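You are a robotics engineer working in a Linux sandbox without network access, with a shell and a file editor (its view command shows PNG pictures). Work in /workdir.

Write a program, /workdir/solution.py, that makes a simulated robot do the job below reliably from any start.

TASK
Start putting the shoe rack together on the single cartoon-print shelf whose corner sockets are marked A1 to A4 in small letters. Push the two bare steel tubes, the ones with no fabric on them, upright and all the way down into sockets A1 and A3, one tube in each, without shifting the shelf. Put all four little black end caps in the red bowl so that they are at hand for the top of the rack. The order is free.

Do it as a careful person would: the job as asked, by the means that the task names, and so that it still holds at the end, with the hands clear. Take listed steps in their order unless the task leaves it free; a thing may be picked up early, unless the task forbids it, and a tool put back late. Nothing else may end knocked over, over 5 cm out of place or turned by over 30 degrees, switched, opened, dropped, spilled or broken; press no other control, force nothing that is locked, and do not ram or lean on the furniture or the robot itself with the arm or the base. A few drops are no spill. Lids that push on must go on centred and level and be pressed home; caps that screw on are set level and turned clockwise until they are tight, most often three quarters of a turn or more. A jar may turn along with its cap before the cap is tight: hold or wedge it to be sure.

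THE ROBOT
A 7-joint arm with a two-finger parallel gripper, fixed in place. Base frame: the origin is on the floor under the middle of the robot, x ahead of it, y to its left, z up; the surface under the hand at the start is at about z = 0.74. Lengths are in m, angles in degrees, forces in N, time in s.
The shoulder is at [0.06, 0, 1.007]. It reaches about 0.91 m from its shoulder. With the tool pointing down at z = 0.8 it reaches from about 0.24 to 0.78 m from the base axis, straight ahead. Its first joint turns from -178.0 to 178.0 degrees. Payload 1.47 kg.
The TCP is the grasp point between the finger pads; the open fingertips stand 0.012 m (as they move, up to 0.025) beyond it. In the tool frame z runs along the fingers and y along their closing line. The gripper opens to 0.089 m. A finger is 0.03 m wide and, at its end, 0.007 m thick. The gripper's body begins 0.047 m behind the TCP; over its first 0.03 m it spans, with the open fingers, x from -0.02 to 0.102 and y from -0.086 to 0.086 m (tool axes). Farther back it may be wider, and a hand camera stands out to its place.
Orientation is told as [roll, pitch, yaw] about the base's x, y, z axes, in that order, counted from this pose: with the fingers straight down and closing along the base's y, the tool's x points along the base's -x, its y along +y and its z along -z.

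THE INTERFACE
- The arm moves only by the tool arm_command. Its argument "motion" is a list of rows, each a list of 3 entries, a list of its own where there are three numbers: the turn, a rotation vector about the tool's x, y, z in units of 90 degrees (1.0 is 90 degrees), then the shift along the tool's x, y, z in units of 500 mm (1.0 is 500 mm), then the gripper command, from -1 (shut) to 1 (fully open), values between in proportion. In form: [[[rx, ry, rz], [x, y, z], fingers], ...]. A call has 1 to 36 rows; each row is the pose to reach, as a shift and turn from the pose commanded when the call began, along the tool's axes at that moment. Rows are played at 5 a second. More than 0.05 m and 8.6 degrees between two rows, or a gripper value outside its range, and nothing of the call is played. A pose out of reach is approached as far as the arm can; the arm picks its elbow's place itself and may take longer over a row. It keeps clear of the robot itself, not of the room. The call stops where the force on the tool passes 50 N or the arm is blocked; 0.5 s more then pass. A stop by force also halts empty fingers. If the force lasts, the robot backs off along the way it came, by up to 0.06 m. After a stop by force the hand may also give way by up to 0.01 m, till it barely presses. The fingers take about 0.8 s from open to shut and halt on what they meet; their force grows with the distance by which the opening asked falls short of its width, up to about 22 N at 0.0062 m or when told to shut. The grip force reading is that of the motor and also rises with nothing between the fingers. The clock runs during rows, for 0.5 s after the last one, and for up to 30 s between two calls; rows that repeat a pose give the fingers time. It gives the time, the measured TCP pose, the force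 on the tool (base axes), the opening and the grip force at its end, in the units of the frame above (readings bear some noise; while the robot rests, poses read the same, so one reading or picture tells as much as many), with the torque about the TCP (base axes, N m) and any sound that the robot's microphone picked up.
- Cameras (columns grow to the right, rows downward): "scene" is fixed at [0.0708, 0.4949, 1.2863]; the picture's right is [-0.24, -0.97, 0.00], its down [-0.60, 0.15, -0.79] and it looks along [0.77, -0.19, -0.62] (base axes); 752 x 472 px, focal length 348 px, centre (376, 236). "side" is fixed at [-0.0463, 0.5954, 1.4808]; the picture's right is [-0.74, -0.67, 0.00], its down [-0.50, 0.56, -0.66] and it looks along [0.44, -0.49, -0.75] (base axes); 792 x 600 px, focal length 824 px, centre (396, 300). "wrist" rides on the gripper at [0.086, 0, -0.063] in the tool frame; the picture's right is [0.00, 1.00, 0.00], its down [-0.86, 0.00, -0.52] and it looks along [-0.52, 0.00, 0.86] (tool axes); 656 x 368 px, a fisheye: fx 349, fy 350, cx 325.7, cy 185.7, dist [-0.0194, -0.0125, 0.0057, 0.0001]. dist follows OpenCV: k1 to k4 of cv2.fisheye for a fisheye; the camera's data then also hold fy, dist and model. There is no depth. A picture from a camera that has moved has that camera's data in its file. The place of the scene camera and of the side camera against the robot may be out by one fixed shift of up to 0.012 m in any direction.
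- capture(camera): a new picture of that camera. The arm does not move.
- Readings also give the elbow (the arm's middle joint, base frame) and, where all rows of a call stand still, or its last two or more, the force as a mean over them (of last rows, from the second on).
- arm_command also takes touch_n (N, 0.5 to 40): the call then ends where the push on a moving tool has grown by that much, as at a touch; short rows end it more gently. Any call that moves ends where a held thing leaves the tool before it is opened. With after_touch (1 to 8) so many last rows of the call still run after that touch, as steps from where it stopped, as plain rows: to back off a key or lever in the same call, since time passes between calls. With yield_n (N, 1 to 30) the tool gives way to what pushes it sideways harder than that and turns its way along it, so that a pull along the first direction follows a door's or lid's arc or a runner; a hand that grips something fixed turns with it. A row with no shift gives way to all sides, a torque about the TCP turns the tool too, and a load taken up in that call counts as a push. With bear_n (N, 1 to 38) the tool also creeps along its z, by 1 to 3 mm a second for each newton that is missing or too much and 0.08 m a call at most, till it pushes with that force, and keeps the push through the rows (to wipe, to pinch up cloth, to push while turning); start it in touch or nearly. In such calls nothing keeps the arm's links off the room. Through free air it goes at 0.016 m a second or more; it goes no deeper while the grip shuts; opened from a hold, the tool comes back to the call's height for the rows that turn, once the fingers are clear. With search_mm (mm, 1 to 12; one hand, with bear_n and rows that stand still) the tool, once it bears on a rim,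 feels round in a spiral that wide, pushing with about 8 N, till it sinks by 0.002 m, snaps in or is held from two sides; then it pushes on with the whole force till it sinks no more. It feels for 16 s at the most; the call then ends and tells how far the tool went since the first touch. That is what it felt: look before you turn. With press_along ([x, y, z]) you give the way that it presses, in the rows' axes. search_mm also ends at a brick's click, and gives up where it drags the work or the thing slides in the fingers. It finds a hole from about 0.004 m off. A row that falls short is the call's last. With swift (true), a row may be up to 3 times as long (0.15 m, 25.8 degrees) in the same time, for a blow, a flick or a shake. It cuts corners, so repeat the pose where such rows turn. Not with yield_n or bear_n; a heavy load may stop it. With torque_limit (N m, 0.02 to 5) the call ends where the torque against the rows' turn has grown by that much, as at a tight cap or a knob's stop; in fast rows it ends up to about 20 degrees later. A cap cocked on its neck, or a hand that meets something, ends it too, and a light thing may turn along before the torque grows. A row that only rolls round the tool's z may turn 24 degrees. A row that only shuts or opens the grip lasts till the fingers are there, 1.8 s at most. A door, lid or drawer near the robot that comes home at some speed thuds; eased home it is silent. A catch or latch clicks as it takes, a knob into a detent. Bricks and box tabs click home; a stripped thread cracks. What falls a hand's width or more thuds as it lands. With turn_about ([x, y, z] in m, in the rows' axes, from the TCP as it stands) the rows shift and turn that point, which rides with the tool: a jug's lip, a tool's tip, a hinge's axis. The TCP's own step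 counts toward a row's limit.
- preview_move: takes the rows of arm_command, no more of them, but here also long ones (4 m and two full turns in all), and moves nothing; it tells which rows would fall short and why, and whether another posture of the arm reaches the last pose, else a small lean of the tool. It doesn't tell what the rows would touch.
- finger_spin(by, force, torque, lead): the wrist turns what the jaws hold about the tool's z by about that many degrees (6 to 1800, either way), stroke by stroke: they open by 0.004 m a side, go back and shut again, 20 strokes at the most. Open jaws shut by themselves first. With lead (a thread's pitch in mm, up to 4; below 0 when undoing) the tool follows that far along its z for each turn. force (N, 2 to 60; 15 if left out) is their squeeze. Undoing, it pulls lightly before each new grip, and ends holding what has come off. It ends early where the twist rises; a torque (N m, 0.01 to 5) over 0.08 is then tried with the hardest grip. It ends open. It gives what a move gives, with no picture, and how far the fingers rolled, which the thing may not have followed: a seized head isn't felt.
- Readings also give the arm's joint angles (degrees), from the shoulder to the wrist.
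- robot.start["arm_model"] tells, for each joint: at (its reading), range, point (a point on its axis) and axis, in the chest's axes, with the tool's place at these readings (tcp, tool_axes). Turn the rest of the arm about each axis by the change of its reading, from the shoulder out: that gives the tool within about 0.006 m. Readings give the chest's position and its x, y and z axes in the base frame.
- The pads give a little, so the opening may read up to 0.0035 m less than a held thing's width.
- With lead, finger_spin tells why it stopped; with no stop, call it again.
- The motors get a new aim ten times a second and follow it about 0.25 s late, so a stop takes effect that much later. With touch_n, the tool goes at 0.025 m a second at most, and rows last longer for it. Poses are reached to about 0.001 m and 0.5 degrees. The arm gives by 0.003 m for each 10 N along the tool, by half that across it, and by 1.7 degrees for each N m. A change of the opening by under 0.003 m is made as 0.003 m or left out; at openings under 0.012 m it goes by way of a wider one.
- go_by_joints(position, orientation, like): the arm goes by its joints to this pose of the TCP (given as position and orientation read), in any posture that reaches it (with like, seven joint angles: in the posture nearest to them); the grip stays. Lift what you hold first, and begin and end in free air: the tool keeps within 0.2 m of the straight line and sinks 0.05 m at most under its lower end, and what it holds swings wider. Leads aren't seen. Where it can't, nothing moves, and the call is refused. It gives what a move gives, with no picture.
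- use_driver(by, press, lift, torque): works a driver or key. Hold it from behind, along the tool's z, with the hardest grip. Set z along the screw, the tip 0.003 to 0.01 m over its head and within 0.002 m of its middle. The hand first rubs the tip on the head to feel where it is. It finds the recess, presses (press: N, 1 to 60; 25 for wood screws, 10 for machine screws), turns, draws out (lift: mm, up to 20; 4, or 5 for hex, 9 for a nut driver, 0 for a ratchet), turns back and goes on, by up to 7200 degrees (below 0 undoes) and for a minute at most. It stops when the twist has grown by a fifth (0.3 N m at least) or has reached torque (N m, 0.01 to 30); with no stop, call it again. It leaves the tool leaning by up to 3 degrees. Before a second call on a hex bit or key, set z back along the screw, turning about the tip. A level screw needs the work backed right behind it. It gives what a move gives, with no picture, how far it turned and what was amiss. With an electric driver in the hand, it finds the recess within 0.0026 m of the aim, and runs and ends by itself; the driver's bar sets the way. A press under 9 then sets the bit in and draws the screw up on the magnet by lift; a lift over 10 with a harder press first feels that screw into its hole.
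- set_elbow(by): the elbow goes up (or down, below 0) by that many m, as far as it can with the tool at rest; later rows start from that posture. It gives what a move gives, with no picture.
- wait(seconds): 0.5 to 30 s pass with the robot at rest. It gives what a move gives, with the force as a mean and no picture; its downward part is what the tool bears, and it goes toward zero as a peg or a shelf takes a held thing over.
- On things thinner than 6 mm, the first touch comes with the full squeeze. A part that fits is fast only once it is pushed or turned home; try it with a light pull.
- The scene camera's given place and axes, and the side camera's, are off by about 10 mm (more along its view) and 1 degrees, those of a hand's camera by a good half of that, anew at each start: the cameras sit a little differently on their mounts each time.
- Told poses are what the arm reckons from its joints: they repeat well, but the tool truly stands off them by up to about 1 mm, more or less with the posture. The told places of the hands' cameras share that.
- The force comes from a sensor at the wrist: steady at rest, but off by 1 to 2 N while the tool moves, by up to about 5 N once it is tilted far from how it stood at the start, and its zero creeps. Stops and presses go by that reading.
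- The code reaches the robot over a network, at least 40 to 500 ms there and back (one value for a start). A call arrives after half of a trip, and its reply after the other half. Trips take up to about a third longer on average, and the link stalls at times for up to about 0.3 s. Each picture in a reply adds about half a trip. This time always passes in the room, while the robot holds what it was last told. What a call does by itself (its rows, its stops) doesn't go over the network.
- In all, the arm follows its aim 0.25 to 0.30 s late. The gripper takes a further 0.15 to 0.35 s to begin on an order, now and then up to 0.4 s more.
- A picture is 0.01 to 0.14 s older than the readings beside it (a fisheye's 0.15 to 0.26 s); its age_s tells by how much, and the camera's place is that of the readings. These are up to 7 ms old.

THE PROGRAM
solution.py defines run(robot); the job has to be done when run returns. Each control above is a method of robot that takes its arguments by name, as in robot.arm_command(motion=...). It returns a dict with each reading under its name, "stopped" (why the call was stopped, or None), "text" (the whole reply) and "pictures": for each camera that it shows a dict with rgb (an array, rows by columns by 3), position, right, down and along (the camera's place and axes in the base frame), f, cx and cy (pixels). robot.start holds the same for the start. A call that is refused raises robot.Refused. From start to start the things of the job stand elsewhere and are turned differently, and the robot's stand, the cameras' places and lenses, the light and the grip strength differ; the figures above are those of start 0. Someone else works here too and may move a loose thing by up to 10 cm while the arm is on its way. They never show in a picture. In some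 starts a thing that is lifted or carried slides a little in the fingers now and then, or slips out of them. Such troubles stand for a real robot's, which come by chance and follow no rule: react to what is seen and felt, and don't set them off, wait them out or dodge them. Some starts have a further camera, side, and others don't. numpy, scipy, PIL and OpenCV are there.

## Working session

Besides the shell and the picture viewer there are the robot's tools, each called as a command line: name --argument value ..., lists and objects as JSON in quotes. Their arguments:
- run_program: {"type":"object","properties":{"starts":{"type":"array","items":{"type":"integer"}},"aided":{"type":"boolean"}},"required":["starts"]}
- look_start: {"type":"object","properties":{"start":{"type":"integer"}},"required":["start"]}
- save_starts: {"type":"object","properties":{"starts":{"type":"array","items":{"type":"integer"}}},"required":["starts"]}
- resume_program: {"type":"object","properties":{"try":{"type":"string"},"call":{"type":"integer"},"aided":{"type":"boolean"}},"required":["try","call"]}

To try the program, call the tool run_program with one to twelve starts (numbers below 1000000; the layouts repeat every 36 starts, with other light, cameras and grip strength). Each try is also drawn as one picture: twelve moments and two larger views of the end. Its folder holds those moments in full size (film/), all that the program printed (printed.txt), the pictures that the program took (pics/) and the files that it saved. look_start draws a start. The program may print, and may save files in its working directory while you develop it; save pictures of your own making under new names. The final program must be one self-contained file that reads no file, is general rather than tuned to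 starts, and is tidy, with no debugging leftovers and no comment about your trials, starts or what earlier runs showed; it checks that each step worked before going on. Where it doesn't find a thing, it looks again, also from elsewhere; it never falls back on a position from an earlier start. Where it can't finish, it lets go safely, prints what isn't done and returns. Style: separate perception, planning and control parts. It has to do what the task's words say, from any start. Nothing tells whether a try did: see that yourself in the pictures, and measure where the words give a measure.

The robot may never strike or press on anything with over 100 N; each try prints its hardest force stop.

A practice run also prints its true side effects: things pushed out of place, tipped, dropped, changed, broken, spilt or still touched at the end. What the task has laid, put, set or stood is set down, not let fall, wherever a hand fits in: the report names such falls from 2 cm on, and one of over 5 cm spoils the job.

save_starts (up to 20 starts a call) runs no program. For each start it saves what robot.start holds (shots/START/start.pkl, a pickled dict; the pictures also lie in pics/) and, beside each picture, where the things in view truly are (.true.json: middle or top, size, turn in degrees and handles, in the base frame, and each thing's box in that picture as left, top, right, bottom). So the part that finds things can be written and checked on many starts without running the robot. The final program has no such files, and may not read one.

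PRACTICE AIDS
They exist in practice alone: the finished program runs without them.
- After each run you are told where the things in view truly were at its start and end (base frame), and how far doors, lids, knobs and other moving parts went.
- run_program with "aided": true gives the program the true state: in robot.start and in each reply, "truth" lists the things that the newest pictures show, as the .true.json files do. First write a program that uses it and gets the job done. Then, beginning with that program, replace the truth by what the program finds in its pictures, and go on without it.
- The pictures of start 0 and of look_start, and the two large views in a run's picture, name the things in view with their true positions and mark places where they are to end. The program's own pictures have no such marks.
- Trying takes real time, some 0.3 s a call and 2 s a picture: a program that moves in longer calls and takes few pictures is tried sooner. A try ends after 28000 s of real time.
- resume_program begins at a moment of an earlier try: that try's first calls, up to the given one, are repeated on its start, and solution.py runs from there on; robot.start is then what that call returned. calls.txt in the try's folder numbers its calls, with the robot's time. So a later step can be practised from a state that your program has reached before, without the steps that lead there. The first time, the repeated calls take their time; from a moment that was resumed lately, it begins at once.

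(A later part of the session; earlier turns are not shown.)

View /workdir/view/a.png

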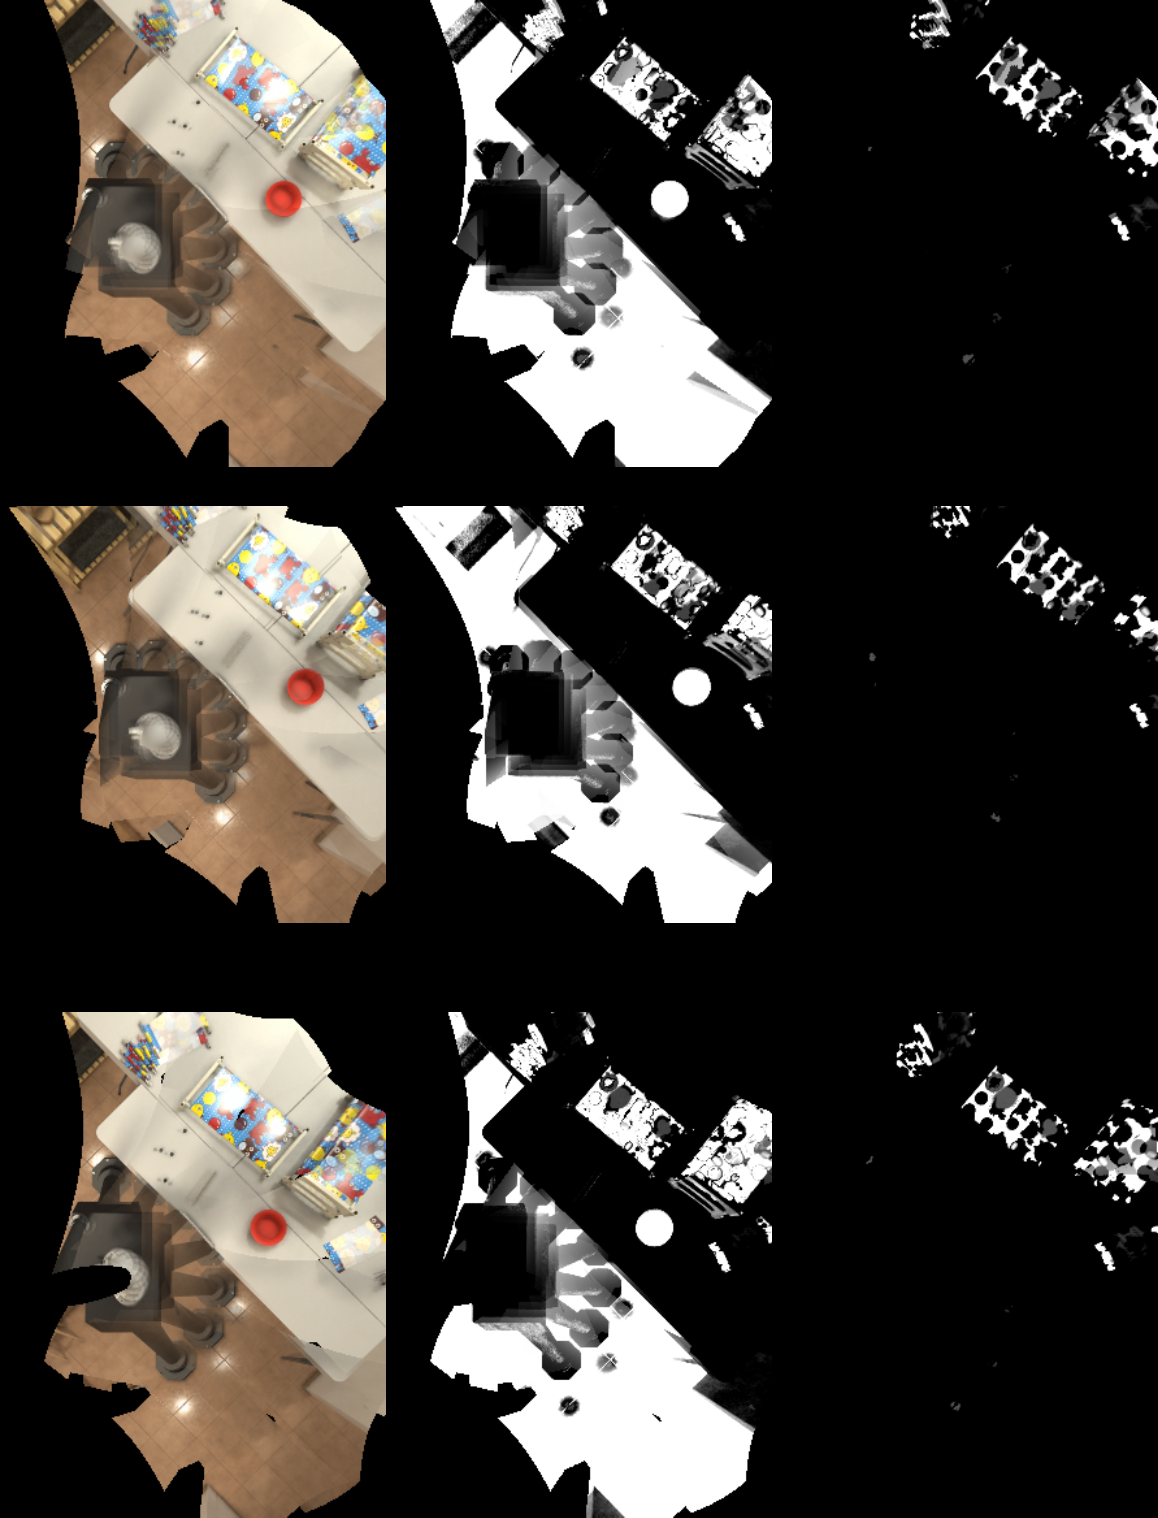

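```bash
cd /workdir; ls; wc -l src/*; cat mk.sh; cat src/a_head.py
```

```text
__pycache__
_a.py
aided_job.py
ba.py
collect_job.py
dev.py
devwrap.py
ed.py
exp_head.py
lib.py
log.txt
mk.sh
pics
runs
scen_ahead.py
scen_bowl.py
scen_ret.py
scen_tubes.py
sheet.py
shots
solution.py
src
src_v1
src_v2
src_v3
src_v4
start0
summ.sh
t_bowl.py
t_cal.py
t_cam2.py
t_cam3.py
t_cam4.py
t_ft.py
t_loc.py
t_row.py
t_sh2.py
t_shelf.py
t_shift.py
t_slip.py
t_survey.py
t_sweepset.py
t_tilt.py
t_tubeset.py
t_tubeshow.py
tab.py
tubeset.pkl
view
  166 src/a_head.py
  208 src/b1_view.py
   54 src/b2_find.py
  119 src/b3_close.py
  367 src/c_planning.py
  111 src/d_control.py
  539 src/e_job.py
 1564 total
#!/bin/bash
cd /workdir; cat src/*.py > solution.py; [ "$1" = final ] || cat devwrap.py >> solution.py; python3 -m py_compile solution.py
"""Stand two steel tubes in sockets A1 and A3 of a shelf and put four end caps in a bowl.

Lengths are in metres, angles in degrees, forces in newtons; places are in the base frame.
The file has four parts: perception, planning, control, and the job that joins them.
"""
from dataclasses import dataclass, field, replace

import cv2
import numpy as np
from scipy import ndimage
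from scipy.spatial.transform import Rotation

# The things of the job.
TABLE_GUESS = 0.74
TUBE_LENGTH, TUBE_RADIUS = 0.165, 0.005
CAP_HEIGHT, CAP_RADIUS, STEM_RADIUS, FLANGE_HEIGHT = 0.017, 0.008, 0.005, 0.003
BOWL_HEIGHT, BOWL_RADIUS, BOWL_FLOOR, BOWL_FLOOR_RADIUS = 0.048, 0.067, 0.004, 0.040
SHELF_LENGTH, SHELF_WIDTH = 0.424, 0.228  # between the sockets' middles
POST_HEIGHT, POST_RADIUS, BORE_RADIUS, BORE_DEPTH = 0.038, 0.008, 0.006, 0.018
MARK_OFFSET = 0.019  # from a socket's middle to its mark's
STROKES = {  # the marks' letters as lines through x, y pairs, in millimetres
    "A": (-5.4, -2.8, -3.1, 3.0, -0.7, -2.8, -1.4, -1.1, -4.6, -1.1),
    "1": (1.3, 1.9, 3.1, 3.0, 3.1, -2.6, 1.3, -2.6, 5.0, -2.6),
    "2": (1.1, 1.9, 1.6, 2.7, 2.7, 3.0, 3.8, 2.7, 4.3, 1.7, 3.8, 0.5, 1.6, -1.4, 1.1, -2.6, 4.7, -2.6),
    "3": (1.1, 1.9, 1.6, 2.7, 2.7, 3.0, 3.8, 2.7, 4.3, 1.7, 3.8, 0.6, 2.5, 0.1, 3.9, -0.3, 4.5, -1.3,
          4.0, -2.4, 2.8, -2.8, 1.6, -2.4, 1.0, -1.6),
    "4": (3.8, -2.8, 3.8, 3.0, 0.9, -1.3, 5.0, -1.3),
}
CAP_ROOM = 0.087  # the fingers reach no cap that is nearer to the bowl's middle
BOWL_LEEWAY = 0.04  # how far from its place the hand may leave the bowl
CLUTTER_HEIGHT = 0.12
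CAP_COUNT = 4
WANTED_SOCKETS = ("A1", "A3")

# The hand.
FULL_OPENING = 0.089
FINGER_REACH, FINGER_HALF_WIDTH = 0.025, 0.015  # nearly shut fingers, from the TCP
CAP_HANG = FINGER_REACH + FLANGE_HEIGHT + 0.0015  # a held cap's foot, from the TCP
OPEN_FINGERTIP = np.array([0.013, 0.0496, 0.0124])  # the corner that the camera sees, in the tool frame
TUBE_GRIP = np.array([-0.012, 0.0, 0.022])  # where a held tube's axis passes the pads
CAMERA = np.array([0.086, 0.0, -0.063])
SIGHT_RANGE = 0.75  # farther off, the camera no longer shows small things
LOOK_PITCH = 20.0  # at this pitch the part of the picture that the fingers leave free faces down
TUBE_PITCH = 45.0  # the hand leans this much to take a tube, and as much the other way to stand it

UP = np.array([0.0, 0.0, 1.0])
TOOL_DOWN = np.diag([-1.0, 1.0, -1.0])


class Trouble(Exception):
    """A step did not work out; the text says what was seen or felt."""


def unit(v):
    return v / np.linalg.norm(v, axis=-1, keepdims=True)


def wrap(angle):
    return (angle + 180.0) % 360.0 - 180.0


def heading(angle):
    """The level unit vector at this angle from the base's x."""
    return np.array([np.cos(np.radians(angle)), np.sin(np.radians(angle)), 0.0])


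def bearing(v):
    return float(np.degrees(np.arctan2(v[1], v[0])))


def at_height(p, z):
    return np.array([p[0], p[1], z])


def gap(a, b):
    """The level distance between two places."""
    return float(np.hypot(a[0] - b[0], a[1] - b[1]))


def tool_axes(orientation):
    return Rotation.from_euler("xyz", orientation, degrees=True).as_matrix() @ TOOL_DOWN


@dataclass(frozen=True)
class Pose:
    """A pose of the hand with a level closing line. A positive pitch raises the camera's side."""
    p: np.ndarray
    yaw: float
    pitch: float = 0.0

    @property
    def R(self):
        return tool_axes([0.0, self.pitch, self.yaw])

    @staticmethod
    def placing(point, place, yaw, pitch):
        """The pose that brings a point of the tool frame to a place."""
        return Pose(place - tool_axes([0.0, pitch, yaw]) @ point, yaw, pitch)

    def shifted(self, by):
        return replace(self, p=self.p + by)

    def raised(self, by):
        return self.shifted(by * UP)


@dataclass
class Block:
    """An upright prism with rounded corners that stands for a thing in the way."""
    p: np.ndarray
    bottom: float
    top: float
    radius: float = 0.0
    half: tuple = (0.0, 0.0)
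    yaw: float = 0.0

    def distance(self, points):
        d = points - self.p
        a = np.maximum(np.abs(d @ heading(self.yaw)) - self.half[0], 0.0)
        b = np.maximum(np.abs(d @ heading(self.yaw + 90)) - self.half[1], 0.0)
        level = np.hypot(a, b) - self.radius
        rise = np.maximum(points[..., 2] - self.top, self.bottom - points[..., 2])
        return (np.hypot(np.maximum(level, 0.0), np.maximum(rise, 0.0))
                + np.minimum(np.maximum(level, rise), 0.0))

    def sight_gap(self, places, eyes):
        """By how much the lines from places to eyes above them pass by its top."""
        return self.distance(places + (eyes - places) * (self.top - places[..., 2:]) / (eyes - places)[..., 2:])


@dataclass(eq=False)
class Cap:
    p: np.ndarray  # its middle
    score: float  # how much it looks like one


@dataclass(eq=False)
class Tube:
    p: np.ndarray  # its middle
    yaw: float
    score: float


@dataclass(eq=False)
class Socket:
    p: np.ndarray  # the middle of its rim
    inward: float  # the bearing of the side bar that runs from it
    filled: bool = False
    home: bool = False  # whether its tube was measured to be all the way down


@dataclass
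class World:
    """What is known of the table and the things on it."""
    table: float = TABLE_GUESS
    bowl: np.ndarray = None  # the middle of its rim
    stowed: list = field(default_factory=list)  # where caps stand in the bowl, from its middle
    caps: list = field(default_factory=list)  # those outside the bowl
    tubes: list = field(default_factory=list)  # those that lie about
    shelf: tuple = None  # its middle and the bearing of its side bars
    sockets: dict = field(default_factory=dict)  # by their marks

    @property
    def caps_missing(self):
        return CAP_COUNT - len(self.stowed)
```

```bash
cd /workdir; cat src/b1_view.py src/b2_find.py
```

```text
# ------------------------------------------------------------------------------------------------
# Perception
# ------------------------------------------------------------------------------------------------

@dataclass
class Calibration:
    """What the program finds out about the hand's camera."""
    place: np.ndarray = field(default_factory=CAMERA.copy)  # in the tool frame
    table_colour: np.ndarray = field(default_factory=lambda: np.full(3, 180.0))


class View:
    """A picture of the hand's fisheye camera, with the hand's pose and opening at the time."""

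    def __init__(self, picture, hand_p, hand_R, opening, calibration):
        self.raw = picture["rgb"]
        self.hand_p, self.hand_R, self.opening = hand_p, hand_R, opening
        self.calibration = calibration
        self.axes = np.column_stack([picture["right"], picture["down"], picture["along"]])
        self.lens = np.array([[picture["f"], 0, picture["cx"]], [0, picture["fy"], picture["cy"]], [0, 0, 1]])
        self.dist = np.array(picture["dist"], float)

    @property
    def eye(self):
        return self.from_tool(self.calibration.place)

    def from_tool(self, points):
        return self.hand_p + points @ self.hand_R.T

    def project(self, places):
        local = (places - self.eye) @ self.axes
        radius = np.hypot(local[..., 0], local[..., 1]) + 1e-12
        angle = np.arctan2(radius, local[..., 2])
        bent = angle * (1 + angle ** 2 * np.polyval(self.dist[::-1], angle ** 2))
        return local[..., :2] * (bent / radius)[..., None] * np.diag(self.lens)[:2] + self.lens[:2, 2]

    def rays(self, pixels):
        pixels = np.asarray(pixels, float)
        flat = cv2.fisheye.undistortPoints(pixels.reshape(-1, 1, 2), self.lens, self.dist)[:, 0]
        rays = unit(np.column_stack([flat, np.ones(len(flat))]) @ self.axes.T)
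        return rays.reshape(*pixels.shape[:-1], 3)

    def free(self):
        """A mask of the pixels that the fingers don't hide."""
        mask = np.ones(self.raw.shape[:2], np.uint8)
        reach = finger_reach(self.opening) + 0.001
        for side in (-1, 1):
            corners = [(x, side * (self.opening / 2 + y), z) for x in (-0.017, 0.015)
                       for y, z in ((-0.001, reach), (0.01, reach), (-0.001, -0.03), (0.025, -0.03))]
            hull = cv2.convexHull(self.project(self.from_tool(np.array(corners))).astype(np.int32))
            cv2.fillConvexPoly(mask, hull, 0)
        return mask

    def colours(self, blur=0.8):
        """The picture with the table's colour made white."""
        return cv2.GaussianBlur((self.raw / self.calibration.table_colour).astype(np.float32), (0, 0), blur)

    def brightness(self):
        return self.colours(0.5).mean(2)

    def tint(self):
        colours = self.colours()
        return ramp(np.ptp(colours, axis=2) / (colours.max(2) + 0.05), 0.11, 0.2)

    def redness(self):
        red, green, blue = cv2.split(self.colours())
        return ramp((red - np.maximum(green, blue)) / (red + 0.05), 0.25, 0.45)

    def blueness(self):
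        red, _, blue = cv2.split(self.colours())
        return ramp((blue - red) / (blue + 0.2), 0.08, 0.2)

    def slopes(self):
        """The change of brightness from pixel to pixel, as a share of the brightness about."""
        grey = self.colours(0.7).mean(2)
        level = cv2.GaussianBlur(grey, (0, 0), 6) + 0.15
        return np.dstack([cv2.Sobel(grey, -1, 1 - k, k) / (8 * level) for k in (0, 1)])

    def roughness(self):
        """1 at fine detail, 0 on plain surfaces and soft shadows."""
        slope = cv2.GaussianBlur(np.linalg.norm(self.slopes(), axis=2), (0, 0), 0.8)
        grain = np.percentile(slope, 25)
        return ramp(slope, 2 * grain + 0.005, 2 * grain + 0.03)

    def ground(self):
        """1 where the colour is the table's, lit or shaded."""
        return (1 - self.tint()) * ramp(self.brightness(), 0.3, 0.45)

    def bareness(self):
        return self.ground() * (1 - self.roughness())


class Chart:
    """Views redrawn to scale on a level plane; columns run along the yaw, rows to its right.

    What the fingers or the given blocks hide in one view is taken from the others.
    """

    def __init__(self, views, middle, half, step, yaw=0.0, blocks=()):
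        self.views, self.middle, self.step, self.yaw = views, middle, step, yaw
        self.basis = step * np.array([heading(yaw), heading(yaw - 90)])
        self.centre = np.round(np.array(half) / step)
        self.places = self.place(np.dstack(np.meshgrid(*(np.arange(2 * n + 1) for n in self.centre))))
        self.pixels = [view.project(self.places).astype(np.float32) for view in views]
        weights = np.zeros((len(views), *self.places.shape[:2]))
        for weight, view, pixels in zip(weights, views, self.pixels):
            distance = np.linalg.norm(self.places - view.eye, axis=2)
            shown = (cv2.remap(view.free(), pixels, None, cv2.INTER_NEAREST) > 0) & (distance < SIGHT_RANGE)
            for block in blocks:
                shown[shown] = block.sight_gap(self.places[shown], view.eye) > 0.002
            weight[shown] = distance[shown] ** -14
        self.seen = weights.any(0).astype(np.float32)
        self.weights = (weights / (weights.sum(0) + 1e-12)).astype(np.float32)

    def place(self, cell):
        return self.middle + (np.asarray(cell) - self.centre) @ self.basis

    def draw(self, feature):
        """A feature of the views, such as View.redness, on the chart; the nearest view counts most."""
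        return sum(weight * cv2.remap(feature(view), pixels, None, cv2.INTER_LINEAR,
                                      borderMode=cv2.BORDER_REPLICATE)
                   for view, pixels, weight in zip(self.views, self.pixels, self.weights))

    def ring(self, image, inner, outer):
        """The mean of an image in a ring round each cell."""
        n = int(outer / self.step) + 1
        radius = np.hypot(*np.mgrid[-n:n + 1, -n:n + 1])
        kernel = np.clip(np.minimum(radius - inner / self.step + 1, outer / self.step - radius + 0.5), 0, 1)
        return cv2.filter2D(image, -1, kernel / kernel.sum(), borderType=cv2.BORDER_CONSTANT)

    def around(self, image, radius, count=16):
        """For each cell, the image's values at a radius in so many directions."""
        return np.array([shifted(image, *(radius / self.step * heading(angle)[:2]))
                         for angle in np.arange(count) * 360 / count])

    def peaks(self, score, least, apart):
        """The local bests of a score as (score, place, cell), the best first."""
        size = 2 * int(apart / self.step) + 1
        cells = np.argwhere((score >= least) & (score == ndimage.maximum_filter(score, size)))
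        found = []
        for cell in sorted(map(tuple, cells), key=lambda cell: -score[cell]):
            if all(gap(self.places[cell], place) > apart for _, place, _ in found):
                found.append((float(score[cell]), self.places[cell], cell))
        return found

    def box(self, image, length, width, along=0.0, across=0.0):
        """The mean of an image in a box that lies so far from each cell, along the rows and across them."""
        size = [2 * int(side / self.step / 2) + 1 for side in (length, width)]
        return shifted(cv2.blur(image, size, borderType=cv2.BORDER_CONSTANT),
                       round(along / self.step), round(across / self.step))

    def best_turn(self, images, turns, judge):
        """For each cell, the best score of an oblong pattern and the yaw that gives it.

        judge scores the pattern on the images, which are turned so that it lies along their rows.
        """
        rows, columns = self.seen.shape
        best, yaws = np.full((rows, columns), -np.inf), np.zeros((rows, columns))
        for turn in turns:
            matrix = cv2.getRotationMatrix2D(tuple(self.centre), -float(turn), 1.0)
            extent = np.ceil(np.abs(matrix[:, :2]) @ self.centre)
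            matrix[:, 2] += extent - self.centre
            score = judge(*(cv2.warpAffine(image, matrix, (2 * extent + 1).astype(int)) for image in images))
            score = cv2.warpAffine(score, matrix, (columns, rows), flags=cv2.INTER_LINEAR | cv2.WARP_INVERSE_MAP)
            yaws[score > best] = self.yaw + turn
            best = np.maximum(best, score)
        return best, yaws


def ramp(x, low, high):
    return np.clip((x - low) / (high - low), 0.0, 1.0).astype(np.float32)


def shifted(image, right, down):
    """Each cell gets the value that lies so many cells to its right and below it."""
    return cv2.warpAffine(image, np.array([[1.0, 0, -right], [0, 1.0, -down]]), image.shape[::-1])


def finger_reach(opening):
    """How far the fingertips stand beyond the TCP; they swing back as they open."""
    return float(np.interp(opening, [0.03, 0.045, FULL_OPENING], [FINGER_REACH, 0.0237, 0.0124]))


def table_colour(views):
    """The colour of the bright, plain parts of the views."""
    plain = np.vstack([view.raw[view.roughness() < 0.1] for view in views]).astype(float)
    return np.median(plain[plain.sum(1) >= 0.8 * np.percentile(plain.sum(1), 92)], 0)


def camera_place(views):
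    """The camera's true place in the tool frame, by where the open fingertips show in the views."""
    bright = np.max([view.colours().max(2) for view in views], 0)
    parts = ndimage.label(bright < 0.45)[0]
    normal, moment = np.zeros((3, 3)), np.zeros(3)
    for side, foot in zip((-1, 1), np.array_split(parts[-5], 2)):
        if not foot.any():
            raise Trouble("the fingers don't show in the pictures")
        rows, columns = np.nonzero(parts == np.bincount(foot[foot > 0]).argmax())
        pixel = [columns[rows <= rows.min() + 4].mean(), rows.min()]
        ray = unit(sum(view.rays(pixel) @ view.hand_R for view in views))
        across = np.eye(3) - np.outer(ray, ray)
        normal += across
        moment += across @ (OPEN_FINGERTIP * [1, side, 1])
    place = np.linalg.solve(normal, moment)
    if np.linalg.norm(place - CAMERA) > 0.03:
        raise Trouble("the fingers don't show where they belong")
    return place


def find_caps(chart):
    """Small black spots with bare table round most of them."""
    bright = chart.draw(View.brightness)
    inner = chart.ring(bright + 1 - chart.seen, 0.0, 0.0055) + 0.03
    contrast = ramp(chart.around(chart.ring(bright, 0.0, 0.002), 0.016) / inner, 1.4, 2.6)
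    bare = chart.around(chart.ring(chart.draw(View.bareness), 0.0, 0.003), 0.02)
    shown = np.maximum(chart.around(chart.seen, 0.018).mean(0), 0.6)
    score = (contrast * (0.3 + 0.7 * bare)).mean(0) / shown * ramp(bare.mean(0), 0.1, 0.3)
    dark = chart.seen * (1 - ramp(bright, 0.25, 0.55))
    centred = chart.ring(dark, 0.0, CAP_RADIUS + 0.001) - chart.ring(dark, CAP_RADIUS + 0.001, 0.014)
    return [Cap(place, float(score[cell])) for _, place, cell in chart.peaks(centred * (score > 0.25), 0.1, 0.014)]


def find_tubes(chart):
    """Strips of fine detail of a tube's size, with bare table beside them."""
    length, width, box = TUBE_LENGTH, 0.014, chart.box

    def judge(rough, bare, blue):
        thirds = np.array([box(rough, length / 3, width, k * length / 3) for k in (-1, 0, 1)])
        ends = np.array([box(rough, 0.03, width, k * (length / 2 + 0.02)) for k in (-1, 1)])
        flanks = np.array([box(bare, length, 0.01, 0.0, k * 0.02) for k in (-1, 1)])
        strip = (thirds.min(0) + thirds.mean(0)) / 2 - 0.6 * (ends.min(0) + ends.mean(0))
        return strip * (flanks.max(0) + flanks.mean(0)) / 2 * (1 - ramp(box(blue, length, 0.02), 0.03, 0.1))

    images = [chart.draw(View.roughness) + 0.5 * (1 - chart.seen), chart.draw(View.bareness),
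              chart.draw(View.blueness)]
    score, yaws = chart.best_turn(images, range(0, 180, 3), judge)
    return [Tube(place, yaws[cell], s) for s, place, cell in chart.peaks(score, 0.2, 0.014)]


def find_bowl(chart):
    """Red discs of the bowl's size as (score, middle), on a chart at the rim's height."""
    red = chart.seen * (2 * chart.draw(View.redness) - 1)
    edge = chart.ring(red, BOWL_RADIUS - 0.007, BOWL_RADIUS) - chart.ring(red, BOWL_RADIUS, BOWL_RADIUS + 0.007)
    score = edge / 2 * (chart.ring(red, 0.0, BOWL_RADIUS) > 0.1)
    return [(s, place) for s, place, _ in chart.peaks(score, 0.15, BOWL_RADIUS)]


def find_shelves(chart):
    """Oblongs of blue print of one shelf's size with table all round, as (score, middle, yaw)."""
    length, width, box = SHELF_LENGTH - 0.06, SHELF_WIDTH - 0.03, chart.box

    def judge(busy, plain, blue):
        beside = [box(plain, length, 0.03, 0.0, k * (width / 2 + 0.015)) for k in (-1, 1)]
        beside += [box(plain, 0.04, width, k * (length / 2 + 0.02)) for k in (-1, 1)]
        contrast = box(busy, length, width) - 2 * (1 - np.mean(beside, 0))
        return contrast * ramp(np.min(beside, 0), 0.4, 0.8) * ramp(box(blue, length, width), 0.0, 0.1)

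    tint = chart.draw(View.tint)
    images = [(tint + np.maximum(tint, chart.draw(View.roughness))) / 2, chart.seen - tint, chart.draw(View.blueness)]
    score, yaws = chart.best_turn(images, range(0, 180, 2), judge)
    return [(s, place, yaws[cell]) for s, place, cell in chart.peaks(score, 0.1, 0.1)]
```

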